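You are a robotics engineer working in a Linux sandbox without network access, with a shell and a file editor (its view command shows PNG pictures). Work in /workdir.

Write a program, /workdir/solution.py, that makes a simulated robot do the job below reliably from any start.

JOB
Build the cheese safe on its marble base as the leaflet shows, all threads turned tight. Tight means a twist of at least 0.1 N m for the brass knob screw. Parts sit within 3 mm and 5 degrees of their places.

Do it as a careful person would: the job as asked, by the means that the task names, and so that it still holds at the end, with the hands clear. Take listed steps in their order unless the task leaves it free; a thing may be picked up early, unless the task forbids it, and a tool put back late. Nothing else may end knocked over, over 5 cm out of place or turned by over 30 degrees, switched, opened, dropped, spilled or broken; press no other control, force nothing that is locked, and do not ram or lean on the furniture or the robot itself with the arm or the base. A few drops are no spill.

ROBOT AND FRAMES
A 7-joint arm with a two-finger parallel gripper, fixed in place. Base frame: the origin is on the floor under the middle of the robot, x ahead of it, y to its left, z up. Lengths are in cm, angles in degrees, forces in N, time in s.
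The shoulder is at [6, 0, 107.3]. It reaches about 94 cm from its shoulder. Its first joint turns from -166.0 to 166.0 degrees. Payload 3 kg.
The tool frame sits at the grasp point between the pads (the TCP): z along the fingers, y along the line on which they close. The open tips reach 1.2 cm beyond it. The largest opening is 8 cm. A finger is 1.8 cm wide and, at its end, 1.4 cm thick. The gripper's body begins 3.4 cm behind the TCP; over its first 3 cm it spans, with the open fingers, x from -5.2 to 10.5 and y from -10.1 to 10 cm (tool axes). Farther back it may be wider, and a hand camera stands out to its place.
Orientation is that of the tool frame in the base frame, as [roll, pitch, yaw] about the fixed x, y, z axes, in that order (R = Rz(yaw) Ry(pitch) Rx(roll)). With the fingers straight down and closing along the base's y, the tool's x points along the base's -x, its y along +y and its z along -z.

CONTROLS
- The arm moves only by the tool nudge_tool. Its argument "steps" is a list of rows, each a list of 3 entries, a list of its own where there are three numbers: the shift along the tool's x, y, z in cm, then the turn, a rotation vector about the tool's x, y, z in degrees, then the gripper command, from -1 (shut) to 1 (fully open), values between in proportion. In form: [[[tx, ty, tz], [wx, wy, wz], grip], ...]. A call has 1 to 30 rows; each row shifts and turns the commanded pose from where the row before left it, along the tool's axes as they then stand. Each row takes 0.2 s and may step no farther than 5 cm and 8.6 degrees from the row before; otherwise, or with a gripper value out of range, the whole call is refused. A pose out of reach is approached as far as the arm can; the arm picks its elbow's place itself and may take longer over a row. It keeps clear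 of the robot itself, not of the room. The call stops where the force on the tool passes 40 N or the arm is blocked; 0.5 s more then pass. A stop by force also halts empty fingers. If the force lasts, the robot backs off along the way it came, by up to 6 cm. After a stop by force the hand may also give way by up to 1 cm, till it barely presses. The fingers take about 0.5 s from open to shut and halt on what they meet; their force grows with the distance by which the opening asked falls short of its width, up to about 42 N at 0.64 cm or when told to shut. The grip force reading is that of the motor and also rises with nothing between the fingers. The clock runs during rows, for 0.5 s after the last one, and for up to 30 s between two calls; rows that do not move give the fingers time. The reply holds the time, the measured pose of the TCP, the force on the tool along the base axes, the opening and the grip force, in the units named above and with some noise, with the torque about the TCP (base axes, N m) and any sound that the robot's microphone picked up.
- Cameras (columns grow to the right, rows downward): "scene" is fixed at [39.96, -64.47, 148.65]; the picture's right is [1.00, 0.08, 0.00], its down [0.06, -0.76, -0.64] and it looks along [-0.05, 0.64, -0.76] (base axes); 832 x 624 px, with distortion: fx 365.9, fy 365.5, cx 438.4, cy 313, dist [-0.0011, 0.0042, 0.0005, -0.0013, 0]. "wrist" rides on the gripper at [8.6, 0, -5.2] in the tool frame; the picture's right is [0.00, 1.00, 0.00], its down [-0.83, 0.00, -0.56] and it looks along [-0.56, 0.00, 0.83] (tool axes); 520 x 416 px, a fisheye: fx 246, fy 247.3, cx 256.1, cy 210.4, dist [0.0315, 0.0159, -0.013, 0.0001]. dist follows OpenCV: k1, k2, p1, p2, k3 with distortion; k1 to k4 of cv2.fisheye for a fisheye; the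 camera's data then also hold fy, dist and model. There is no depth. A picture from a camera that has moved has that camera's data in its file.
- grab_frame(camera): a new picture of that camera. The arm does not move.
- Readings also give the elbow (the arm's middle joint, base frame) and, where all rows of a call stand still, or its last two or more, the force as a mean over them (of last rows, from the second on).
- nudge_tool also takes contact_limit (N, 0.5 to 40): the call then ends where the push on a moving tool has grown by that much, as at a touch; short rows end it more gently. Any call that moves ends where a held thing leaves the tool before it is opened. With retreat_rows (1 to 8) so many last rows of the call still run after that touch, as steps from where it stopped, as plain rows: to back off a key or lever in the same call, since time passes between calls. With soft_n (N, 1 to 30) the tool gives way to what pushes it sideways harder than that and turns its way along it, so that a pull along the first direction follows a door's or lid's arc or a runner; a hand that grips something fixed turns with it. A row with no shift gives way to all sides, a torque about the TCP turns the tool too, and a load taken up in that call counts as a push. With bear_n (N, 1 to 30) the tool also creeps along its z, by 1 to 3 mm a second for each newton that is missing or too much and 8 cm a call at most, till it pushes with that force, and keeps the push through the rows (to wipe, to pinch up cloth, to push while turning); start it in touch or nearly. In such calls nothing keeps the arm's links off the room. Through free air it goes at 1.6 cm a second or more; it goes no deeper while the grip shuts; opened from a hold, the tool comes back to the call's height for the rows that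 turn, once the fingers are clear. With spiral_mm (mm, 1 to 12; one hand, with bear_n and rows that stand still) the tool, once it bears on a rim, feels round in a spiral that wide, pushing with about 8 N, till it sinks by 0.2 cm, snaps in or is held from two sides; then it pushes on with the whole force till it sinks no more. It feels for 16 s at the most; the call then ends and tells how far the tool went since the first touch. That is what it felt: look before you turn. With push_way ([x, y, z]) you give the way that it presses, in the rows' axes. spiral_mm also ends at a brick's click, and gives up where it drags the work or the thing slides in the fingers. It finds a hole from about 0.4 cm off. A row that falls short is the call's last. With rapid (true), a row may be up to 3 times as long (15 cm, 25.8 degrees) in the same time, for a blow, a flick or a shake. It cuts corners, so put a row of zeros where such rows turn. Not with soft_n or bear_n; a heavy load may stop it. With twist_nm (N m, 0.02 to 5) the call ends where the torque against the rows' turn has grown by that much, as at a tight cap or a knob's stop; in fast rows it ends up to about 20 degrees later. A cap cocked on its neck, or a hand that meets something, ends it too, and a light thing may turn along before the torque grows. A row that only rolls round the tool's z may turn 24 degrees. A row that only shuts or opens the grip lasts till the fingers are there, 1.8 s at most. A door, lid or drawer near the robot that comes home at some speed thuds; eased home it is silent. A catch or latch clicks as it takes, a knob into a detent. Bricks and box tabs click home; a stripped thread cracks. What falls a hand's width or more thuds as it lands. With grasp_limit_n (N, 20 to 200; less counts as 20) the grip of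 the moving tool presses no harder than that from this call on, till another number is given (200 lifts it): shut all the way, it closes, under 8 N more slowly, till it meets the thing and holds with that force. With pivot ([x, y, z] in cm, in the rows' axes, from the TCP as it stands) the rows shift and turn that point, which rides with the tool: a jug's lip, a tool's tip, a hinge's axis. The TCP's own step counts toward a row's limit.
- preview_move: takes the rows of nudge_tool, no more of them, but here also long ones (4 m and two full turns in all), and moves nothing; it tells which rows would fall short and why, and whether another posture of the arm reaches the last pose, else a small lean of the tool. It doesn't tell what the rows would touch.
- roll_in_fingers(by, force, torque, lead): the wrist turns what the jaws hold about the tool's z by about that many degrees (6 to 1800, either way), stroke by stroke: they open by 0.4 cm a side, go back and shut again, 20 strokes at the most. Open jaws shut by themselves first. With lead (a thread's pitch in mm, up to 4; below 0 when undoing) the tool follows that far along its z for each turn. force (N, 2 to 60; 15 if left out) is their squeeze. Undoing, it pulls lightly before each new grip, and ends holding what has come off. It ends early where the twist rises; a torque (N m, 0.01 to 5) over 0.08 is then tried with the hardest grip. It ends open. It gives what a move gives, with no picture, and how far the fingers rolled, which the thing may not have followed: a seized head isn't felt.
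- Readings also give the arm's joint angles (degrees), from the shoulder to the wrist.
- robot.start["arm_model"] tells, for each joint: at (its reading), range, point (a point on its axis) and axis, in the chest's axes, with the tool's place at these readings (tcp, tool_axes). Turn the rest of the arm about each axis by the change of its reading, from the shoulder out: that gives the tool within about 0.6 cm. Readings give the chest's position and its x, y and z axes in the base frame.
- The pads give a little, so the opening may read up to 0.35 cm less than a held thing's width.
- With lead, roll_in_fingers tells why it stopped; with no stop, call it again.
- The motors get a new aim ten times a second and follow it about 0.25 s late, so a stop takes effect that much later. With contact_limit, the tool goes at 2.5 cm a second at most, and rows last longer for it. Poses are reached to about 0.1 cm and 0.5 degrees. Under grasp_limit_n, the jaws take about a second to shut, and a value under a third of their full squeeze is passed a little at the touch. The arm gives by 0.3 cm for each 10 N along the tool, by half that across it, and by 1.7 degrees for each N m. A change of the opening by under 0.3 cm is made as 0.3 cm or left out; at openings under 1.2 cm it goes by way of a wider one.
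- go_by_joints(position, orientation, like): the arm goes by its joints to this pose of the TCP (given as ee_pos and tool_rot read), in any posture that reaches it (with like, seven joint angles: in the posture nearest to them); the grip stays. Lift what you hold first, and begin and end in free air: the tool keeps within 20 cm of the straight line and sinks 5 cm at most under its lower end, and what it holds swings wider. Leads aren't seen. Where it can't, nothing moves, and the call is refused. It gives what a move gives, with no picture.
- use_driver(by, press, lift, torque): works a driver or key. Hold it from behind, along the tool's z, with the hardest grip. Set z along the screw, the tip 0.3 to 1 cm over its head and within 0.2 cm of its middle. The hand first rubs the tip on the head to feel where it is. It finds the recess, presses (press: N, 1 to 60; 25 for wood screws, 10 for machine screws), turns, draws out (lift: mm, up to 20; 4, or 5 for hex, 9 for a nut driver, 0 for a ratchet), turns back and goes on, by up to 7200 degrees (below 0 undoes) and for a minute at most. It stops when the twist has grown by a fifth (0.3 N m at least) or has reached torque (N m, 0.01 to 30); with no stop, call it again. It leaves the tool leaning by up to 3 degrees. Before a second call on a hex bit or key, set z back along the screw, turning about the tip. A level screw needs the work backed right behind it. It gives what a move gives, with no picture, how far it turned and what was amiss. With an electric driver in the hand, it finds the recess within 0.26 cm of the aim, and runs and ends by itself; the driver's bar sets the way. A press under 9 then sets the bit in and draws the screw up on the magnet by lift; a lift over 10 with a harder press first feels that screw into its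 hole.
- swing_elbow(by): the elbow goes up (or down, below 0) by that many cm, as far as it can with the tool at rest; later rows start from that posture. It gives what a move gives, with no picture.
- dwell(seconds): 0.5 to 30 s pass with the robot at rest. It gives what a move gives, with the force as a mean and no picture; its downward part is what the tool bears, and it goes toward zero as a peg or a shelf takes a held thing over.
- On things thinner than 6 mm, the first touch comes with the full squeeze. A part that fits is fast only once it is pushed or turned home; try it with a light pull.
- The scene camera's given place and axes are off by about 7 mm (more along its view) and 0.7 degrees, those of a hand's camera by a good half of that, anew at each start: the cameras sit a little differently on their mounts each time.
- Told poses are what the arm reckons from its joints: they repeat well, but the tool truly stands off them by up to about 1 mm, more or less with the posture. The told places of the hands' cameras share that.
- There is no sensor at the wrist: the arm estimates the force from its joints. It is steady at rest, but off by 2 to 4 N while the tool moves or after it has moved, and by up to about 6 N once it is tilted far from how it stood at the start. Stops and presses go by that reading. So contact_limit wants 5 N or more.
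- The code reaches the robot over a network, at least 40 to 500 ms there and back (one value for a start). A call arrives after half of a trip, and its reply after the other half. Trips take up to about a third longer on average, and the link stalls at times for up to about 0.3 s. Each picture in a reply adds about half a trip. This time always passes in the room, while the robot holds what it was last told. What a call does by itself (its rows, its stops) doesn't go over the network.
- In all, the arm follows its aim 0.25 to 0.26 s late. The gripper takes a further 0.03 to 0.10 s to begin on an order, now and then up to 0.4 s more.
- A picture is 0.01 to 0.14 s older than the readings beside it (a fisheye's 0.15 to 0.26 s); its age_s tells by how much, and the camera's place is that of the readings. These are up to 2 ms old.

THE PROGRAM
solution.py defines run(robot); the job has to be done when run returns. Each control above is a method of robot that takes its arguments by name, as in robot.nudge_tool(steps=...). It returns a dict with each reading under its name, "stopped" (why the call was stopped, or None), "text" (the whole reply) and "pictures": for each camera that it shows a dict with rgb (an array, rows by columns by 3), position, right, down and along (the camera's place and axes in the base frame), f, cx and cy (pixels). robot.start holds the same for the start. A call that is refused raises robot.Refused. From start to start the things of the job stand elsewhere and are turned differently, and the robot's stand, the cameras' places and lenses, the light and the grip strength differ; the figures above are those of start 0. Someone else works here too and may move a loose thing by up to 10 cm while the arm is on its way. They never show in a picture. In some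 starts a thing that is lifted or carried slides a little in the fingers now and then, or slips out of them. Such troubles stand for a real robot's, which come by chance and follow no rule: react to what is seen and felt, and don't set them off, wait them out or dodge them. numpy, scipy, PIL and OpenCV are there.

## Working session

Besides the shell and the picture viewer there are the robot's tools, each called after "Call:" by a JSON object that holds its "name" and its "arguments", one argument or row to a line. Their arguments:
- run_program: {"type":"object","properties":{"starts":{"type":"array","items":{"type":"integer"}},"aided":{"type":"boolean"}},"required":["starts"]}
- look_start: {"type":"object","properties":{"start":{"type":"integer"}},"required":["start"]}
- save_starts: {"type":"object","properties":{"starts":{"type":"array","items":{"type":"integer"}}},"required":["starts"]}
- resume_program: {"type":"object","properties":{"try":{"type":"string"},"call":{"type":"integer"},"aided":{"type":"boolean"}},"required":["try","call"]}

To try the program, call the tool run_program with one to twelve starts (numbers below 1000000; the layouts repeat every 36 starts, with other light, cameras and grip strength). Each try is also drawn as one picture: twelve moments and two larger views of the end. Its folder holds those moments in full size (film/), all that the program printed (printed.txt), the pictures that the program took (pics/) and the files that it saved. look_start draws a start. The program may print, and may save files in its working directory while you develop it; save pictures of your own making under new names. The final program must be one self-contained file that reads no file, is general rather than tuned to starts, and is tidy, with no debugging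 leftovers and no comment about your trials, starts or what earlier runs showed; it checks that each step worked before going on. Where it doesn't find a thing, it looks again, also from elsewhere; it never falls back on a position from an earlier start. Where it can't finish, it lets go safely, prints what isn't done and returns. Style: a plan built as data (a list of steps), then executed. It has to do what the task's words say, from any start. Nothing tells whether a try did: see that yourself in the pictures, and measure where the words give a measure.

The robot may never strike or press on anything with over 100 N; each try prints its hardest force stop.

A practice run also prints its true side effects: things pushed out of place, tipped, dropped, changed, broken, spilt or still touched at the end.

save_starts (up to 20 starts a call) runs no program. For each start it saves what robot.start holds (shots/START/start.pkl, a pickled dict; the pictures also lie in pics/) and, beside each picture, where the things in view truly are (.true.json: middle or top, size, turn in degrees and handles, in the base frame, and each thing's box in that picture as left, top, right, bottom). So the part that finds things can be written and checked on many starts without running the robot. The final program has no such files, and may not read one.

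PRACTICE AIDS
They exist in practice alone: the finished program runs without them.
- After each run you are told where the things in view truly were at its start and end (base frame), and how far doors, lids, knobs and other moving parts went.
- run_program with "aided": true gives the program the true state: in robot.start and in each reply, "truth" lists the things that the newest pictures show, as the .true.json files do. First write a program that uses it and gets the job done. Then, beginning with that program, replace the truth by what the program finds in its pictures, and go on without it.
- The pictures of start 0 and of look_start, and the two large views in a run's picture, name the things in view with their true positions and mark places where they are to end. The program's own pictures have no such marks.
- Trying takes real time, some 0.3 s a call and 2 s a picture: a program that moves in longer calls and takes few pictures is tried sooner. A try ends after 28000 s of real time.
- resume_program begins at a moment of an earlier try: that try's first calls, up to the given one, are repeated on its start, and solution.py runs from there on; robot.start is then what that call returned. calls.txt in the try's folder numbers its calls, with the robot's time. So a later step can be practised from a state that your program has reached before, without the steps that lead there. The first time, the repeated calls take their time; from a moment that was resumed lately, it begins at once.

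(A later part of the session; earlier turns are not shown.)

```bash
cd /workdir; ls -la . src src_v1 dev; wc -l src/*.py src_v1/*.py
```

```text
.:
total 132
drwxr-xr-x 10 agent agent  4096 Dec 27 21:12 .
drwxr-xr-x 22 root  root   4096 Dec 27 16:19 ..
drwxr-xr-x  2 agent agent  4096 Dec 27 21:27 dev
drwxr-xr-x  2 agent agent  4096 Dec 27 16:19 pics
drwxr-xr-x 61 agent agent  4096 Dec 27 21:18 runs
drwxr-xr-x 38 agent agent  4096 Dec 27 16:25 shots
-rw-r--r--  1 agent agent 86401 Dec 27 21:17 solution.py
drwxr-xr-x  2 agent agent  4096 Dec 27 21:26 src
drwxr-xr-x  2 agent agent  4096 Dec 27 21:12 src_v1
drwxr-xr-x  3 agent agent  4096 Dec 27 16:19 start0
drwxr-xr-x  2 agent agent  4096 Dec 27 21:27 view

dev:
total 160
drwxr-xr-x  2 agent agent 4096 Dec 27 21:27 .
drwxr-xr-x 10 agent agent 4096 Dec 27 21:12 ..
-rw-r--r--  1 agent agent  795 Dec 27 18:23 build.py
-rw-r--r--  1 agent agent  708 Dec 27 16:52 cal.py
-rw-r--r--  1 agent agent 4693 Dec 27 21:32 dbg.py
-rw-r--r--  1 agent agent 1714 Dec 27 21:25 drops.py
-rw-r--r--  1 agent agent 1387 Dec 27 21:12 e1.py
-rw-r--r--  1 agent agent 1708 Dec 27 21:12 e2.py
-rw-r--r--  1 agent agent 1938 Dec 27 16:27 geo.py
-rw-r--r--  1 agent agent 1323 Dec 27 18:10 layouts.py
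-rw-r--r--  1 agent agent 3646 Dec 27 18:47 lib.py
-rw-r--r--  1 agent agent 1878 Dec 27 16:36 m1.py
-rw-r--r--  1 agent agent  606 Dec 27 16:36 m2.py
-rw-r--r--  1 agent agent 3186 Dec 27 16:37 m3.py
-rw-r--r--  1 agent agent  327 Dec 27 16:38 m4.py
-rw-r--r--  1 agent agent 2056 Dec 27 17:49 m5.py
-rw-r--r--  1 agent agent  456 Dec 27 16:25 mont.py
-rw-r--r--  1 agent agent  384 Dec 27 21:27 sub.py
-rw-r--r--  1 agent agent 1775 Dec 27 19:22 sum.py
-rw-r--r--  1 agent agent  862 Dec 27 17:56 sv.py
-rw-r--r--  1 agent agent 1314 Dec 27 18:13 t_chart.py
-rw-r--r--  1 agent agent 1665 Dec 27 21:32 t_find.py
-rw-r--r--  1 agent agent 1932 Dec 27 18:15 t_search.py
-rw-r--r--  1 agent agent  613 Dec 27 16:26 tile.py
-rwxr-xr-x  1 agent agent  274 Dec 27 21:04 tr.sh
-rw-r--r--  1 agent agent  253 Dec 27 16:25 truth.py
-rw-r--r--  1 agent agent 4362 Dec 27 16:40 x1.py
-rw-r--r--  1 agent agent 1662 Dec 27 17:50 x10.py
-rw-r--r--  1 agent agent  500 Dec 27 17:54 x11.py
-rw-r--r--  1 agent agent 1043 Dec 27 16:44 x2.py
-rw-r--r--  1 agent agent 2777 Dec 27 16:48 x3.py
-rw-r--r--  1 agent agent 2378 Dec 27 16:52 x4.py
-rw-r--r--  1 agent agent 2782 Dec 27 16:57 x5.py
-rw-r--r--  1 agent agent 2179 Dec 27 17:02 x6.py
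-rw-r--r--  1 agent agent 1253 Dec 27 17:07 x7.py
-rw-r--r--  1 agent agent 1458 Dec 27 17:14 x8.py
-rw-r--r--  1 agent agent  695 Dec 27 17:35 x9.py
-rw-r--r--  1 agent agent 3053 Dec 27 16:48 xlib.py

src:
total 124
drwxr-xr-x  2 agent agent  4096 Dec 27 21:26 .
drwxr-xr-x 10 agent agent  4096 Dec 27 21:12 ..
-rw-r--r--  1 agent agent  2676 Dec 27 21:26 a_geometry.py
-rw-r--r--  1 agent agent  5866 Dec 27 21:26 b_shapes.py
-rw-r--r--  1 agent agent  6622 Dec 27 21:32 c_parts.py
-rw-r--r--  1 agent agent 10270 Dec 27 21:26 d_vision.py
-rw-r--r--  1 agent agent  9753 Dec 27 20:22 e_search.py
-rw-r--r--  1 agent agent  6963 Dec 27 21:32 e_tracing.py
-rw-r--r--  1 agent agent  9368 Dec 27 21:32 f_arm.py
-rw-r--r--  1 agent agent 18917 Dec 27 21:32 g_bench.py
-rw-r--r--  1 agent agent 16783 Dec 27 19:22 h_hands.py
-rw-r--r--  1 agent agent  9630 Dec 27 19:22 i_job.py

src_v1:
total 108
drwxr-xr-x  2 agent agent  4096 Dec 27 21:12 .
drwxr-xr-x 10 agent agent  4096 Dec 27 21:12 ..
-rw-r--r--  1 agent agent  2650 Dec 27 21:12 a_geometry.py
-rw-r--r--  1 agent agent  5425 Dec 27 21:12 b_shapes.py
-rw-r--r--  1 agent agent  5799 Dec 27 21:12 c_parts.py
-rw-r--r--  1 agent agent  9877 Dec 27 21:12 d_vision.py
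-rw-r--r--  1 agent agent  9753 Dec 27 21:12 e_search.py
-rw-r--r--  1 agent agent  8408 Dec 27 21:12 f_arm.py
-rw-r--r--  1 agent agent 11656 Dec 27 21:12 g_bench.py
-rw-r--r--  1 agent agent 16783 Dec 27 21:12 h_hands.py
-rw-r--r--  1 agent agent  9630 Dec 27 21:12 i_job.py
   103 src/a_geometry.py
   116 src/b_shapes.py
   142 src/c_parts.py
   206 src/d_vision.py
   185 src/e_search.py
   121 src/e_tracing.py
   227 src/f_arm.py
   363 src/g_bench.py
   338 src/h_hands.py
   203 src/i_job.py
   102 src_v1/a_geometry.py
   105 src_v1/b_shapes.py
   125 src_v1/c_parts.py
   198 src_v1/d_vision.py
   185 src_v1/e_search.py
   192 src_v1/f_arm.py
   240 src_v1/g_bench.py
   338 src_v1/h_hands.py
   203 src_v1/i_job.py
  3692 total
```

```bash
cd /workdir; cat src/a_geometry.py src/b_shapes.py src/c_parts.py
```

```text
"""Builds the cheese safe on its marble base.

Parts are found in the wrist camera's pictures and measured by fitting their edges. The camera's
mount is calibrated on the base first. Lengths are in cm, angles in degrees, forces in N.
"""
from copy import copy
from itertools import islice
from typing import NamedTuple

import cv2
import numpy as np
from scipy import ndimage
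from scipy.optimize import least_squares
from scipy.spatial import cKDTree
from scipy.spatial.transform import Rotation

# ---------------------------------------------------------------------------------- geometry

X, Y, Z = np.eye(3)


def turn(vector):
    """The rotation matrix of a rotation vector."""
    return Rotation.from_rotvec(np.asarray(vector, float), degrees=True).as_matrix()


def turn_of(matrix):
    """The rotation vector of a rotation matrix."""
    return Rotation.from_matrix(matrix).as_rotvec(degrees=True)


def unit(v):
    v = np.asarray(v, float)
    return v / (np.linalg.norm(v, axis=-1, keepdims=True) + 1e-12)


def norm(v):
    return float(np.linalg.norm(v))


def wrap(angle, period=360.0):
    return (angle + period / 2) % period - period / 2


def heading(v):
    return float(np.degrees(np.arctan2(v[1], v[0])))


def toward(angle):
    return turn(angle * Z) @ X


def angle_between(a, b):
    return float(np.degrees(np.arctan2(norm(np.cross(a, b)), np.dot(a, b))))


def swing(a, b):
    """The smallest rotation that takes direction a to direction b."""
    return turn(unit(np.cross(a, b)) * angle_between(a, b))


class Pose:
    """A place and an orientation."""

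    def __init__(self, p=(0, 0, 0), R=None):
        self.p = np.array(p, float)
        self.R = np.eye(3) if R is None else np.array(R, float)

    @staticmethod
    def upright(p, yaw=0.0):
        return Pose(p, turn(yaw * Z))

    def __matmul__(self, other):
        return Pose(self.p + self.R @ other.p, self.R @ other.R)

    def __call__(self, points):
        return np.asarray(points, float) @ self.R.T + self.p

    def inverse(self):
        return Pose(-self.R.T @ self.p, self.R.T)

    def shifted(self, by):
        return Pose(self.p + by, self.R)

    def raised(self, by):
        return self.shifted(by * Z)

    def varied(self, x):
        """Shifted by x[:3] and turned by x[3:], both in its own axes."""
        return self @ Pose(x[:3], turn(x[3:6]))

    def gap(self, other):
        """The distance and the angle to another pose."""
        return norm(self.p - other.p), norm(turn_of(self.R.T @ other.R))

    @property
    def yaw(self):
        return heading(self.R[:, 0])

    @property
    def lean(self):
        return angle_between(self.R[:, 2], Z)


# ------------------------------------------------------------------------------------ shapes

# What tells an edge's inside from its outside, as weights on the picture's red, green and blue.
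ANY, DARK, GREEN, WHITE, BLUE = np.array([[0, 0, 0], [-0.58, -0.58, -0.58], [-1.6, 1.6, 0],
                                          [-0.2, 0.2, 1.0], [-1.0, -0.2, 1.2]])


class Shape:
    """A part as points on its edges and as convex solids that hide what lies behind them."""

    def __init__(self):
        self.rows = np.zeros((0, 12))   # point, tangent, inward direction, contrast
        self.walls = []                 # round walls: their outlines depend on the viewpoint
        self.solids = []                # each as (plane normals, plane offsets)
        self.cloud = np.zeros((0, 3))   # points all over its surface, for keeping clear of it

    def add(self, points, tangents, inward, contrast):
        columns = np.broadcast_arrays(points, tangents, inward, contrast)
        self.rows = np.vstack([self.rows, np.hstack(columns)])
        return self

    def line(self, a, b, step, inward=Z, contrast=ANY):
        a, b = np.array(a, float), np.array(b, float)
        n = max(1, round(norm(b - a) / step))
        share = (np.arange(n)[:, None] + 1.0) / (n + 1)
        return self.add(a + share * (b - a), unit(b - a), inward, contrast)

    def outline(self, corners, z, step, contrast=ANY):
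        """A level polygon, given anticlockwise."""
        points = np.array([(x, y, z) for x, y in corners])
        for a, b in zip(points, np.roll(points, -1, 0)):
            self.line(a, b, step, np.cross(Z, unit(b - a)), contrast)
        return self

    def ring(self, radius, z, count, contrast=ANY, centre=(0, 0)):
        angles = 2 * np.pi * (np.arange(count) + 0.5) / count
        out = np.c_[np.cos(angles), np.sin(angles), np.zeros(count)]
        return self.add(radius * out + (*centre, z), np.cross(Z, out), -out, contrast)

    def block(self, low, high):
        self.solids.append((np.vstack([np.eye(3), -np.eye(3)]), np.r_[high, -np.array(low)]))
        ticks = [np.linspace(a, b, min(int((b - a) / 1.5) + 2, 21)) for a, b in zip(low, high)]
        points = np.stack(np.meshgrid(*ticks), -1).reshape(-1, 3)
        self.cloud = np.vstack([self.cloud, points[((points == low) | (points == high)).any(1)]])
        return self

    def drum(self, radius, low, high):
        normals = np.array([toward(a) for a in range(0, 360, 18)] + [Z, -Z])
        self.solids.append((normals, np.r_[np.full(20, radius * 0.985), high, -low]))
        rim = radius * normals[:20:1 if radius > 2 else 2]
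        self.cloud = np.vstack([self.cloud] + [rim + z * Z for z in np.linspace(
            low, high, int((high - low) / 1.5) + 2)])
        return self

    def include(self, other, pose):
        """Takes in another shape; its round walls count only where they share this one's axis."""
        rows = other.rows
        self.add(pose(rows[:, :3]), rows[:, 3:6] @ pose.R.T, rows[:, 6:9] @ pose.R.T, rows[:, 9:])
        if norm(pose.p[:2]) < 0.2 and pose.lean < 3:
            self.walls += [(z + pose.p[2], *rest) for z, *rest in other.walls]
        self.solids += [(n @ pose.R.T, d + n @ pose.R.T @ pose.p) for n, d in other.solids]
        self.cloud = np.vstack([self.cloud, pose(other.cloud)])
        return self

    def wall(self, profile, step, contrast=ANY, oval=1.0):
        """The outline of a round wall through (height, radius) pairs; oval scales it along y."""
        heights, radii = np.array(profile, float).T
        z = np.arange(heights[0] + step / 2, heights[-1], step)
        radius = np.interp(z, heights, radii)
        slope = (np.interp(z + 0.02, heights, radii) - np.interp(z - 0.02, heights, radii)) / 0.04
        self.walls.append((z, radius, slope, contrast, oval))
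        return self

    def edges(self, eye):
        """The edge rows as seen from a point in the shape's own frame."""
        rows = [self.rows]
        distance, facing = max(np.hypot(eye[0], eye[1]), 1e-6), unit(eye * (1, 1, 0))
        for z, radius, slope, contrast, oval in self.walls:
            cos = (radius + slope * (eye[2] - z)) / distance
            keep = np.abs(cos) < 0.9
            cos, sin = cos[keep, None], np.sqrt(1 - cos[keep, None] ** 2)
            for side in (1, -1):
                out = cos * facing + side * sin * np.cross(Z, facing)
                rows.append(np.hstack([out * (1, oval, 0) * radius[keep, None] + z[keep, None] * Z,
                                       unit(Z + slope[keep, None] * out), -out,
                                       np.broadcast_to(contrast, out.shape)]))
        return np.vstack(rows)

    def entries(self, eye, points, margin):
        """At what share of the way to each point a ray enters the solids, grown by the margin; 1 if never."""
        first = np.ones(len(points))
        for normals, offsets in self.solids:
            room = offsets + margin - normals @ eye
            rate = (points - eye) @ normals.T
            at = room / np.where(np.abs(rate) < 1e-9, 1e-9, rate)
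            enters = np.where(rate < -1e-9, at, 0).max(1)
            leaves = np.where(rate >= -1e-9, at, 1).min(1)
            first = np.where(enters < leaves, np.minimum(first, enters), first)
        return first

    def hides(self, eye, points, margin):
        return self.entries(eye, points, margin) < 1

    def depths(self, points):
        """About how far inside the solids the points are; below zero outside."""
        return np.max([(offsets - points @ normals.T).min(1) for normals, offsets in self.solids], 0)

    @property
    def middle(self):
        return (self.cloud.min(0) + self.cloud.max(0)) / 2


def rectangle(length, width, x=0.0, y=0.0):
    return [(x + i * length / 2, y + j * width / 2) for i, j in ((1, 1), (-1, 1), (-1, -1), (1, -1))]


# ------------------------------------------------------------------------------------- parts
# Each part's frame has its origin at the middle of its foot.

SLAB, ROD_TOP, SOCKET, SOCKET_FLOOR = 2.2, 16.15, 7.0, 0.8
SLEEVE_HIGH, SHELF_HIGH, POST_HIGH, PANEL_HIGH = 4.2, 2.2, 12.0, 9.9
ROOF_PLATE, ROOF_HIGH, KNOB_HIGH, SCREW_HIGH, BLOCK_HIGH = 1.2, 2.8, 2.0, 1.7, 4.5
PANEL_LONG, BAR, DRIVER_LONG, OVAL = 12.9, 1.4, 20.6, 0.94
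RACK_HIGH, SEAT, LEAFLET_SLOPE = 2.6, 0.8, 63.0
ROOF_SEAT, KNOB_SEAT = 12.2, 15.0
ROUND, BEECH = ("sleeve", "shelf", "knob"), ("sleeve", "shelf", "post")
CORNERS, PITS = rectangle(2 * SOCKET, 2 * SOCKET), rectangle(6, 6)
SLOTS = [(0, y) for y in (-6, -2, 2, 6)]


def base_shape():
    shape = Shape().outline(rectangle(18.38, 18.38), SLAB, 0.6, WHITE)
    for x, y in CORNERS:
        shape.outline(rectangle(2.26, 2.26, x, y), SLAB, 0.3, DARK)
    shape.wall([(SLAB + 2, 0.67), (ROD_TOP - 0.3, 0.67)], 0.5)
    return shape.block((-9.2, -9.2, 0), (9.2, 9.2, SLAB)).drum(0.68, SLAB, ROD_TOP)


def sleeve_shape():
    shape = Shape().ring(0.74, SLEEVE_HIGH - 0.1, 24, DARK).ring(1.2, SLEEVE_HIGH, 24)
    shape.ring(0.74, 0, 24, DARK).ring(1.2, 0, 24).wall([(0, 1.2), (SLEEVE_HIGH, 1.2)], 0.3)
    return shape.drum(1.2, 0, SLEEVE_HIGH - 0.1)


def shelf_shape():
    shape = Shape().ring(5.4, 0.6, 60).ring(1.4, SHELF_HIGH, 24).ring(0.73, SHELF_HIGH, 20, DARK)
    return shape.drum(5.4, 0, 0.6).drum(1.4, 0.6, SHELF_HIGH)


def post_shape():
    """Its grooves face along x and y."""
    a, g, d = 1.1, 0.36, 0.5
    section = [(a, a), (g, a), (g, d), (-g, d), (-g, a), (-a, a), (-a, -a), (a, -a),
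               (a, -g), (d, -g), (d, g), (a, g)]
    shape = Shape().outline(section, POST_HIGH, 0.2).outline(section, 0, 0.25)
    for x, y in section:
        if max(abs(x), abs(y)) == a:
            shape.line((x, y, 0), (x, y, POST_HIGH), 0.7, -unit([x, y, 0]))
    for low, high in (((-a, -a), (d, d)), ((-a, -a), (a, -g)), ((-a, -a), (-g, a)), ((g, g), (a, a))):
        shape.block((*low, 0), (*high, POST_HIGH))
    return shape


def panel_shape():
    """It is long along x and thin along y."""
    shape = Shape().outline(rectangle(PANEL_LONG, 0.6), PANEL_HIGH, 0.45, GREEN)
    for x, y in rectangle(PANEL_LONG, 0.6):
        shape.line((x, y, 2), (x, y, PANEL_HIGH), 0.9, -np.sign(x) * X)
    return shape.block((-PANEL_LONG / 2, -0.3, 0), (PANEL_LONG / 2, 0.3, PANEL_HIGH))


def roof_shape():
    shape = Shape().outline(rectangle(18, 18), ROOF_PLATE, 0.6)
    shape.ring(2.2, ROOF_HIGH, 32).ring(0.75, ROOF_HIGH, 24, DARK)
    return shape.block((-9, -9, 0), (9, 9, ROOF_PLATE)).drum(2.2, ROOF_PLATE, ROOF_HIGH)


def knob_shape():
    shape = Shape().ring(0.32, KNOB_HIGH, 16, DARK).ring(1.7, KNOB_HIGH - 0.3, 36).ring(1.4, KNOB_HIGH, 24)
    shape.ring(0.75, 0, 24, DARK).ring(1.68, 0, 24).wall([(0, 1.7), (KNOB_HIGH - 0.3, 1.7)], 0.3, WHITE)
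    return shape.drum(1.7, 0, KNOB_HIGH - 0.3).drum(1.4, 0, KNOB_HIGH)


def screw_shape():
    shape = Shape().ring(0.5, SCREW_HIGH - 0.1, 20)
    return shape.drum(0.5, SCREW_HIGH - 0.4, SCREW_HIGH - 0.1).drum(0.25, 0, SCREW_HIGH - 0.4)


def shank_shape():
    """What shows of the screw while the fingers cover its head."""
    shape = Shape().wall([(0.15, 0.29), (1.05, 0.29)], 0.1).ring(0.28, 0.12, 16).ring(0.5, SCREW_HIGH - 0.4, 24)
    return shape.drum(0.28, 0.12, SCREW_HIGH - 0.4).drum(0.5, SCREW_HIGH - 0.4, SCREW_HIGH - 0.1)


def panel_rim_shape():
    """What shows of a panel that is seen edge on, from over its end toward x."""
    shape, a, t = Shape(), PANEL_LONG / 2, 0.3
    for side in (1, -1):
        shape.line((-a, side * t, PANEL_HIGH), (a, side * t, PANEL_HIGH), 0.9, -side * Y, GREEN)
        shape.line((a, side * t, 0), (a, side * t, PANEL_HIGH), 0.9, -side * Y, GREEN)
    for x, z, inward, contrast in ((a, 0, Z, GREEN), (a, PANEL_HIGH, -X, ANY), (-a, PANEL_HIGH, X, GREEN)):
        shape.line((x, -0.2, z), (x, 0.2, z), 0.03, inward, contrast)
    return shape.block((-a, -t, 0), (a, t, PANEL_HIGH))


def panel_frame_shape():
    """A panel's four bars, from any side."""
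    shape, flat = Shape(), Pose(PANEL_HIGH / 2 * Z, turn(90 * X))
    for z in (-0.3, 0.3):
        shape.outline(rectangle(PANEL_LONG, PANEL_HIGH), z, 0.9, GREEN)
        shape.outline(rectangle(PANEL_LONG - 2 * BAR, PANEL_HIGH - 2 * BAR)[::-1], z, 0.9, GREEN)
    half = np.array([PANEL_LONG / 2, PANEL_HIGH / 2, 0.3])
    for axis in (X, Y):
        inset = (2 * half - BAR) * axis
        shape.block(-half + inset, half).block(-half, half - inset)
    return Shape().include(shape, flat)


def whole_screw_shape():
    return shank_shape().ring(0.5, SCREW_HIGH - 0.1, 20)


def holder_shape(length, width, height):
    shape = Shape().outline(rectangle(length, width), height, 0.4)
    return shape.block((-length / 2, -width / 2, 0), (length / 2, width / 2, height))


def driver_shape():
    """Its origin is its tip. Its handle has flats toward x and y, and is wider along x."""
    shape = Shape().wall([(13.9, 1.5), (14.7, 1.58), (15.5, 1.62), (19.3, 1.63)], 0.4, oval=OVAL)
    shape.wall([(10.8, 1.32), (11.8, 1.27)], 0.3, BLUE, OVAL).wall([(0.8, 0.28), (8, 0.28)], 0.6)
    for z, half_x, half_y in ((10.65, 1.2, 1.11), (12.93, 1.32, 1.22)):
        for out, half in ((X, half_x), (-X, half_x), (Y, half_y), (-Y, half_y)):
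            side = np.cross(Z, out)
            shape.line(half * (out - 0.4 * side) + z * Z, half * (out + 0.4 * side) + z * Z, 0.15, -out)
    shape.drum(0.27, 0, 10.6).drum(1.1, 10.65, 14).drum(1.4, 14.5, DRIVER_LONG)
    shape.cloud = np.vstack([shape.cloud, Shape().drum(1.6, 14.5, 20).cloud])
    return shape


def leaflet_shape():
    """Its origin is the middle of its lower edge, and it leans back along y."""
    up = turn(LEAFLET_SLOPE * X) @ Y
    shape = Shape().line(-21 * X, 21 * X, 1.0, up, WHITE)
    for x in (-21, 21):
        shape.line(x * X, x * X + 29.7 * up, 1.0, -np.sign(x) * X, WHITE)
    return shape.include(Shape().block((-21, 0, -0.2), (21, 29.7, 0)), Pose(R=turn(LEAFLET_SLOPE * X)))


SHAPES = {"leaflet": leaflet_shape(), "base": base_shape(), "sleeve": sleeve_shape(), "shelf": shelf_shape(),
          "post": post_shape(), "panel": panel_shape(), "roof": roof_shape(), "knob": knob_shape(),
          "screw": screw_shape(), "stand": holder_shape(11, 11, 2.2),
          "rack": holder_shape(15, 16, 2.6), "block": holder_shape(6, 11, BLOCK_HIGH),
          "driver": driver_shape()}

HELD_SHAPES = {**SHAPES, "screw": shank_shape(), "panel": panel_rim_shape()}
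FALLEN_SHAPES = {**SHAPES, "screw": whole_screw_shape(), "panel": panel_frame_shape()}
```

```bash
cd /workdir; cat src/d_vision.py src/e_search.py
```

```text
# ------------------------------------------------------------------------------------ vision

def hand_shape(opening):
    """The fingers and the palm in the tool's frame, as far as they block the wrist camera."""
    hand, inner = Shape().block((-30, -30, -30), (2.6, 30, -3.7)), opening / 2
    for side in (1, -1):
        for half, near, far, low, high in ((1.0, 0.0, 1.5, -1.2, 1.25), (1.15, 0.5, 2.4, -2.2, -0.3),
                                           (1.3, 0.2, 3.0, -4.0, -1.6)):
            ys = sorted((side * (inner + near), side * (inner + far)))
            hand.block((-half, ys[0], low), (half, ys[1], high))
    return hand


def told_camera(picture):
    axes = np.array([picture[name] for name in ("right", "down", "along")], float).T
    return Pose(picture["position"], Rotation.from_matrix(axes).as_matrix())


def edge_strength(step, contrast):
    """How strong a step in colour is, where it is of the expected kind."""
    grey = step.mean(-1, keepdims=True)
    plain = np.sqrt(3 * grey[..., 0] ** 2 + 4 * ((step - grey) ** 2).sum(-1))
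    return np.where(contrast.any(-1), np.maximum((step * contrast).sum(-1), 0), plain)


class View:
    """A wrist picture with the tool's pose and the camera's mount on the tool."""

    def __init__(self, picture, tool, opening, mount):
        self.image = cv2.GaussianBlur(picture["rgb"].astype(np.float32), (0, 0), 0.7)
        self.focal = np.array([picture["f"], picture["fy"]])
        self.centre = np.array([picture["cx"], picture["cy"]])
        self.distortion = np.r_[1, picture["dist"]][::-1]
        self.tool, self.hand = tool, hand_shape(opening)
        self.blockers = []              # (shape, pose) of known things that may be in the way
        self.camera = tool @ mount

    def imagined(self, tool, blockers):
        """The same camera on the tool at another pose, to foresee what it would show."""
        view = copy(self)
        view.tool, view.camera, view.blockers = tool, tool @ self.tool.inverse() @ self.camera, blockers
        return view

    def project(self, points, camera=None):
        q = (camera or self.camera).inverse()(points)
        radius = np.hypot(q[..., 0], q[..., 1]) + 1e-12
        angle = np.arctan2(radius, q[..., 2])
        scale = angle * np.polyval(self.distortion, np.minimum(angle, 1.6) ** 2) / radius
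        return q[..., :2] * scale[..., None] * self.focal + self.centre

    def rays(self, uv):
        """The directions in which pixels look."""
        flat, angles = (uv - self.centre) / self.focal, np.linspace(0, 1.6, 200)
        angle = np.interp(np.linalg.norm(flat, axis=1), angles * np.polyval(self.distortion, angles ** 2), angles)
        return np.c_[unit(flat) * np.sin(angle)[:, None], np.cos(angle)] @ self.camera.R.T

    def frames(self, uv):
        """Which pixels lie well inside the picture and its round field."""
        half = np.array(self.image.shape[1::-1]) / 2
        return (np.abs(uv - half) < half - 6).all(-1) & (np.linalg.norm(uv - half, axis=-1) < half[0] - 8)

    def shows(self, points):
        """Which points lie in the picture and are not behind the hand or a blocker."""
        inside = self.frames(self.project(points))
        for shape, pose in [(self.hand, self.tool)] + self.blockers:
            back = pose.inverse()
            inside[inside] = ~shape.hides(back(self.camera.p), back(points[inside]), 0.11)
        return inside

    def sample(self, uv, image=None):
        uv = np.asarray(uv, np.float32)
        return cv2.remap(self.image if image is None else image, uv[..., 0], uv[..., 1],
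                         cv2.INTER_CUBIC, borderMode=cv2.BORDER_REPLICATE)

    def sight(self, shape, pose):
        """The edges of a shape that this view should show: points, normals in the picture, contrasts."""
        eye = pose.inverse()(self.camera.p)
        rows = shape.edges(eye)
        rows = rows[~shape.hides(eye, rows[:, :3], -0.03)]
        points = pose(rows[:, :3])
        keep = self.shows(points)
        rows, points = rows[keep], points[keep]
        uv = self.project(points)
        along = self.project(points + 0.02 * rows[:, 3:6] @ pose.R.T) - uv
        inward = self.project(points + 0.02 * rows[:, 6:9] @ pose.R.T) - uv
        normals = unit(along)[:, ::-1] * (1, -1)
        normals *= np.where((normals * inward).sum(1) < 0, -1, 1)[:, None]
        return rows[:, :3], uv, normals, rows[:, 9:]

    def profiles(self, uv, normals, contrasts, reach):
        """How strongly an edge shows at each half pixel along each normal, from -reach to reach."""
        offsets = np.arange(-reach - 0.5, reach + 0.75, 0.5)
        line = uv[:, None] + offsets[None, :, None] * normals[:, None]
        side = normals[:, None, ::-1] * (1, -1)
        colours = sum(self.sample(line + s * side) for s in (-1.2, 0, 1.2)) / 3
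        return offsets[1:-1], edge_strength(colours[:, 2:] - colours[:, :-2], contrasts[:, None])

    def match(self, uv, normals, contrasts, reach):
        """The best edge along each normal: its offset in pixels and its strength."""
        offsets, strength = self.profiles(uv, normals, contrasts, reach + 0.5)
        left, middle, right = strength[:, :-2], strength[:, 1:-1], strength[:, 2:]
        peaks = np.where((middle >= left) & (middle > right), middle, 0)
        best = (np.sqrt(peaks) * np.exp(-0.5 * (offsets[1:-1] / reach) ** 2)).argmax(1)
        i = np.arange(len(uv))
        a, b, c = left[i, best], middle[i, best], right[i, best]
        fine = np.clip(0.5 * (a - c) / np.minimum(a - 2 * b + c, -1e-6), -0.5, 0.5)
        return offsets[1:-1][best] + 0.5 * fine, peaks[i, best]


class Fit:
    """The outcome of an edge fit."""

    def __init__(self, x, errors, strengths):
        self.x, self.count = x, len(errors)
        self.agreeing = (np.abs(errors) < 0.8) & (strengths > 2.5)
        self.quality = float(self.agreeing.mean()) if self.count else 0.0
        self.pose = None


def fit_edges(sightings, spread, reaches, start=None):
    """Fits parameters x, whose prior is zero with the given spread, to the edges in the pictures.

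    Each sighting is (view, shape, place); place(x) gives the shape's pose and the camera's.
    """
    spread = np.array(spread, float)
    free = np.flatnonzero(spread > 0)
    x = np.zeros(len(spread)) if start is None else np.array(start, float)
    errors = strengths = np.zeros(0)
    for reach in reaches:
        found = []
        for view, shape, place in sightings:
            pose, view.camera = place(x)
            points, uv, normals, contrasts = view.sight(shape, pose)
            if len(points):
                offsets, strength = view.match(uv, normals, contrasts, reach)
                found.append((view, place, points, normals, (uv * normals).sum(1) + offsets, strength))
        if not found:
            return Fit(x, np.zeros(0), np.zeros(0))

        def residuals(x):
            parts = []
            for view, place, points, normals, aims, _ in found:
                pose, camera = place(x)
                parts.append((view.project(pose(points), camera) * normals).sum(1) - aims)
            return np.concatenate(parts)

        strengths = np.concatenate([entry[-1] for entry in found])
        errors = residuals(x)
        slopes = np.array([residuals(x + 1e-3 * np.eye(len(x))[i]) - errors for i in free]).T / 1e-3
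        trust = strengths ** 2 / (strengths ** 2 + 36)
        prior, step = spread[free] ** -2, np.zeros(len(free))
        for scale in np.geomspace(reach, max(0.35, reach / 5), 6):
            weights = trust / (1 + ((errors + slopes @ step) / scale) ** 2) ** 2
            step = -np.linalg.solve(slopes.T @ (slopes * weights[:, None]) + np.diag(prior),
                                    slopes.T @ (weights * errors) + prior * x[free])
        x[free] += step
        errors = errors + slopes @ step
    return Fit(x, errors, strengths)


def grid(**axes):
    """All combinations of shifts (x, y, z) and turns (rx, ry, rz), each given as (extent, step)."""
    ticks = [np.arange(-extent, extent + step / 2, step) for extent, step in
             (axes.get(name, (0, 1)) for name in ("x", "y", "z", "rx", "ry", "rz"))]
    return np.stack(np.meshgrid(*ticks), -1).reshape(-1, 6)


def sweep(views, shape, pose, frame, moves):
    """The poses that the moves of a frame give a shape, those whose edges show best first."""
    turns, within, scores = turn(moves[:, 3:]), frame.inverse() @ pose, np.zeros(len(moves))
    for view in views:
        points, _, normals, contrasts = view.sight(shape, pose)
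        pick = np.random.default_rng(0).permutation(len(points))[:200 // len(views)]
        for batch in np.array_split(np.arange(len(moves)), len(moves) // 1000 + 1) if len(pick) else ():
            moved = within(points[pick]) @ turns[batch].transpose(0, 2, 1) + moves[batch, None, :3]
            uv = view.project(frame(moved))
            step = view.sample(uv + 1.5 * normals[pick]) - view.sample(uv - 1.5 * normals[pick])
            strength = edge_strength(step, contrasts[pick])
            scores[batch] += (strength ** 2 / (strength ** 2 + 15 ** 2)).sum(1)
    while scores.max() > 0:
        best = moves[scores.argmax()]
        yield frame.varied(best) @ within
        scores[(np.abs(moves - best) <= 0.21 * np.ptp(moves, axis=0)).all(1)] = 0


def fit_pose(views, shape, pose, spread, frame=None, moves=None, enough=0.88, reaches=(4, 3, 2, 1.5, 1.5)):
    """Refines a shape's pose. The spread says how far it may shift and turn in the given frame.

    Where that doesn't fit well enough, it starts again from the most promising of the moves.
    """
    frame = frame or pose
    within = frame.inverse() @ pose

    def refine(start):
        origin = start @ within.inverse()
        fit = fit_edges([(view, shape, lambda x, view=view: (origin.varied(x) @ within, view.camera))
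                         for view in views], spread, reaches)
        fit.pose = origin.varied(fit.x) @ within
        return fit

    near = refine(pose)
    if moves is None or near.quality >= enough:
        return near
    others = [refine(start) for start in islice(sweep(views, shape, pose, frame, moves), 3)]
    return max([near] + others, key=lambda fit: fit.quality + 0.05 * (fit is near))
# ------------------------------------------------------------------------------------ search

CELL = 0.25


def tints(rgb):
    """Brightness, greenness and blueness on a log scale, where light adds a constant to each."""
    red, green, blue = np.moveaxis(np.log(np.maximum(rgb, 0) + 6), -1, 0)
    return np.stack([(red + green + blue) / 3, green - red, blue - green], -1)


def materials(view, table_tint):
    """How much each pixel looks like each material, from 0 to 255, judged against the table's wood."""
    light, green, blue = np.moveaxis(tints(view.image) - table_tint, -1, 0)

    def ramp(value, low, high):
        return np.clip((value - low) / (high - low), 0, 1)

    lit = ramp(light, -1.3, -0.8)
    shares = {"white": lit * ramp(blue + green, 0.08, 0.2) * ramp(blue, 0.02, 0.1) * ramp(blue, 0.6, 0.45),
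              "green": lit * ramp(green - 0.5 * blue, 0.14, 0.28),
              "orange": lit * ramp(blue + green, -0.3, -0.55),
              "blue": ramp(blue, 0.4, 0.6) * ramp(green, 0.1, 0.25),
              "dark": ramp(light, -0.45, -1.1),
              "beech": ramp(light, -0.3, 0) * ramp(green, -0.015, -0.05) * ramp(blue, -0.35, -0.2),
              "table": lit * ramp(abs(blue), 0.16, 0.08) * ramp(abs(green), 0.12, 0.06)}
    return {name: (255 * share).astype(np.uint8) for name, share in shares.items()}


def patch(outer, inner=0.0, at=((0, 0),)):
    """Points between two outlines about each centre; an outline is a radius or a rectangle's sides."""
    ticks = np.arange(-100, 101) * CELL
    points = np.stack(np.meshgrid(ticks, ticks), -1).reshape(-1, 2)

    def within(size):
        if np.isscalar(size):
            return np.linalg.norm(points, axis=1) < size
        return (np.abs(points) < np.array(size) / 2).all(1)

    return np.vstack([points[within(outer) & ~within(inner)] + centre for centre in at])


def leaflet_looks():
    looks = [("table", 0, patch((40, 2), at=[(0, -2)]), 0.4), ("white", 0, patch((40, 2), at=[(0, -2)]), -0.6)]
    for z in (2.2, 4.5, 10.7):
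        y = z / np.tan(np.radians(LEAFLET_SLOPE))
        looks += [("white", z, patch((41, 1.2), at=[(0, y)]), 0.2),
                  ("white", z, patch((2, 1.2), at=[(-19.5, y), (19.5, y)]), 0.15),
                  ("white", z, patch((2, 1.2), at=[(-23, y), (23, y)]), -0.15)]
    return looks


# For each thing: the turn after which it looks the same, the least score that counts as a find, and
# what it shows from above, as (material, height, points, weight).
LOOKS = {
    "base": (90, 0.2, [("white", SLAB, patch((17.8, 17.8), 6.5), 0.9),
                        ("white", SLAB, patch((23, 23), (20, 20)), -0.9),
                        ("dark", SLAB, patch((1.6, 1.6), at=CORNERS), 0.3)]),
    "roof": (90, 0.5, [("green", ROOF_PLATE, patch((17.5, 17.5)), 1.0),
                       ("green", ROOF_PLATE, patch((22, 22), (19, 19)), -0.8)]),
    "rack": (180, 0.2, [("orange", RACK_HIGH, patch((14.6, 15.6)), 0.7),
                        ("orange", RACK_HIGH, patch((19, 20), (16.5, 17.5)), -0.5),
                        ("green", SEAT + PANEL_HIGH, patch((12.5, 0.6), at=SLOTS), 0.6)]),
    "block": (360, 0.4, [("orange", BLOCK_HIGH, patch((5.6, 10.6)), 0.8),
                         ("orange", BLOCK_HIGH, patch((9, 14), (7, 12)), -0.5),
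                         ("blue", 20.0, patch(1.3, at=[(0, 3.2)]), 0.7)]),
    "stand": (90, 0.2, [("orange", SLAB, patch((10.6, 10.6)), 0.8),
                        ("orange", SLAB, patch((15, 15), (12.5, 12.5)), -0.8),
                        ("beech", SEAT + POST_HIGH, patch((1.8, 1.8), at=PITS), 0.3)]),
    "shelf": (36, 0.25, [("beech", 0.6, patch(5.2, 2), 0.5), ("beech", 0.6, patch(7, 5.8), -0.5),
                        ("dark", 0.6, patch(0.3, at=[3.6 * toward(a)[:2] for a in range(0, 360, 36)]), 0.5),
                        ("dark", 0.6, patch(5.2, 2), -0.8), ("dark", SHELF_HIGH, patch(0.6), 0.4)]),
    "leaflet": (360, 0.45, leaflet_looks()),
    "knob": (0, 0.4, [("white", KNOB_HIGH, patch(1.5, 0.5), 1.0), ("white", KNOB_HIGH, patch(3.8, 2.6), -1.2)]),
    "sleeve": (0, 0.3, [("dark", SLEEVE_HIGH, patch(0.6), 1.0), ("dark", SLEEVE_HIGH, patch(1.2, 0.9), -0.9),
                        ("beech", SLEEVE_HIGH, patch(1.2, 0.9), 0.3)]),
}


class Chart:
    """Several views laid over each other on level planes, to find things by what they show there."""

    def __init__(self, views, table_tint, table_z, low, high):
        self.views, self.table_z, self.low = views, table_z, np.round(low)
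        ticks = [np.arange(a, b) + 1.5 * CELL for a, b in zip(self.low, high)]
        self.nodes = np.stack(np.meshgrid(*ticks), -1)
        self.size = tuple(round(len(t) / CELL) for t in ticks)
        self.places = self.low + CELL * np.stack(np.meshgrid(*map(np.arange, self.size)), -1)
        self.images = [materials(view, table_tint) for view in views]
        self.layers = {}

    def layer(self, material, height):
        """A material on a level plane, as a mean over the views that favours those from above."""
        if (material, height) not in self.layers:
            points = np.dstack([self.nodes, np.full(self.nodes.shape[:2], self.table_z + height)])
            total, weights = 0, 2e-3
            for view, image in zip(self.views, self.images):
                steep = np.maximum(unit(view.camera.p - points)[..., 2], 0) ** 4
                shown = steep > 0.002
                shown[shown] = view.shows(points[shown])
                weight = cv2.resize(cv2.erode((steep * shown).astype(np.float32), None), self.size)
                uv = cv2.resize(view.project(points).astype(np.float32), self.size)
                total = total + weight * cv2.remap(image[material], uv, None, cv2.INTER_LINEAR)
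                weights = weights + weight
            self.layers[material, height] = total / weights / 255
        return self.layers[material, height]

    def scores(self, looks, yaw):
        """How well a thing with that heading would explain the pictures, for each place."""
        kernels = {}
        for material, height, points, weight in looks:
            cells = np.round(points @ turn(yaw * Z)[:2, :2].T / CELL).astype(int)
            kernels.setdefault((material, height), []).append(np.c_[cells, np.full(len(cells), weight / len(cells))])
        total = 0
        for key, entries in kernels.items():
            entries = np.vstack(entries)
            cells = entries[:, :2].astype(int)
            half = np.abs(cells).max(0)
            kernel = np.zeros(2 * half[::-1] + 1, np.float32)
            np.add.at(kernel, tuple((cells + half).T[::-1]), entries[:, 2])
            total = total + cv2.filter2D(self.layer(*key), -1, kernel, borderType=cv2.BORDER_CONSTANT)
        return total

    def candidates(self, looks, yaws, allowed, count):
        """The best-scoring upright poses where the mask allows, as (score, pose)."""
        best, best_yaw = np.full(self.size[::-1], -9.0), np.zeros(self.size[::-1])
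        for yaw in yaws:
            score = self.scores(looks, yaw)
            best_yaw[score > best] = yaw
            best = np.maximum(best, score)
        best[~allowed] = -9
        found = []
        for _ in range(count):
            at = np.unravel_index(best.argmax(), best.shape)
            found.append((best[at], Pose.upright([*self.places[at], self.table_z], best_yaw[at])))
            best[np.linalg.norm(self.places - self.places[at], axis=-1) < 3] = -9
        return found

    def within(self, points, margin=0.0):
        """The mask of the points' convex outline."""
        mask = np.zeros(self.size[::-1], np.uint8)
        outline = cv2.convexHull(((points[:, :2] - self.low) / CELL).astype(np.int32))
        cv2.fillConvexPoly(mask, outline, 1)
        cv2.polylines(mask, [outline], True, 1, max(1, round(2 * margin / CELL)))
        return mask > 0

    def table_top(self):
        """The corners of the largest stretch of table."""
        wood = cv2.morphologyEx((self.layer("table", 0) > 0.5).astype(np.uint8), cv2.MORPH_OPEN, np.ones((7, 7)))
        wood = cv2.morphologyEx(wood, cv2.MORPH_CLOSE, np.ones((21, 21)))
        outline = max(cv2.findContours(wood, cv2.RETR_EXTERNAL, cv2.CHAIN_APPROX_SIMPLE)[0], key=cv2.contourArea)
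        return self.low + CELL * cv2.convexHull(outline)[:, 0]


def spots_in_reach(nearest, z):
    return np.array([around(r, a, z) for r in range(nearest, 92, 2) for a in np.arange(-30, 100, 1.5)])


def table_height_of(views):
    """The level at which the views agree best in their colours."""
    images = [tints(cv2.GaussianBlur(view.image, (0, 0), 2)) * np.float32([0.3, 1, 1]) for view in views]
    level = spots_in_reach(46, 0)

    def discord(z):
        points = level + z * Z
        seen = np.array([view.shows(points) & (unit(view.camera.p - points)[:, 2] > 0.55) for view in views])
        samples = np.array([view.sample(view.project(points)[None], image)[0]
                            for view, image in zip(views, images)])
        count = np.maximum(seen.sum(0), 1)
        mean = (seen[..., None] * samples).sum(0) / count[:, None]
        return (seen * np.linalg.norm(samples - mean, axis=-1)).sum() / (count - 1).sum()

    return min(np.arange(58.0, 90.0), key=discord)


def table_tint_of(views, z):
    """The commonest tint on the table's plane within the arm's reach."""
    points = spots_in_reach(56, z)
    samples = np.vstack([tints(view.sample(view.project(points)[None])[0])[
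        view.shows(points) & (unit(view.camera.p - points)[:, 2] > 0.7)] for view in views])
    tint = np.median(samples[samples[:, 2] < np.percentile(samples[:, 2], 70)], 0)
    for _ in range(4):
        tint = np.median(samples[(np.abs(samples - tint) < (0.4, 0.06, 0.08)).all(1)], 0)
    return tint
```

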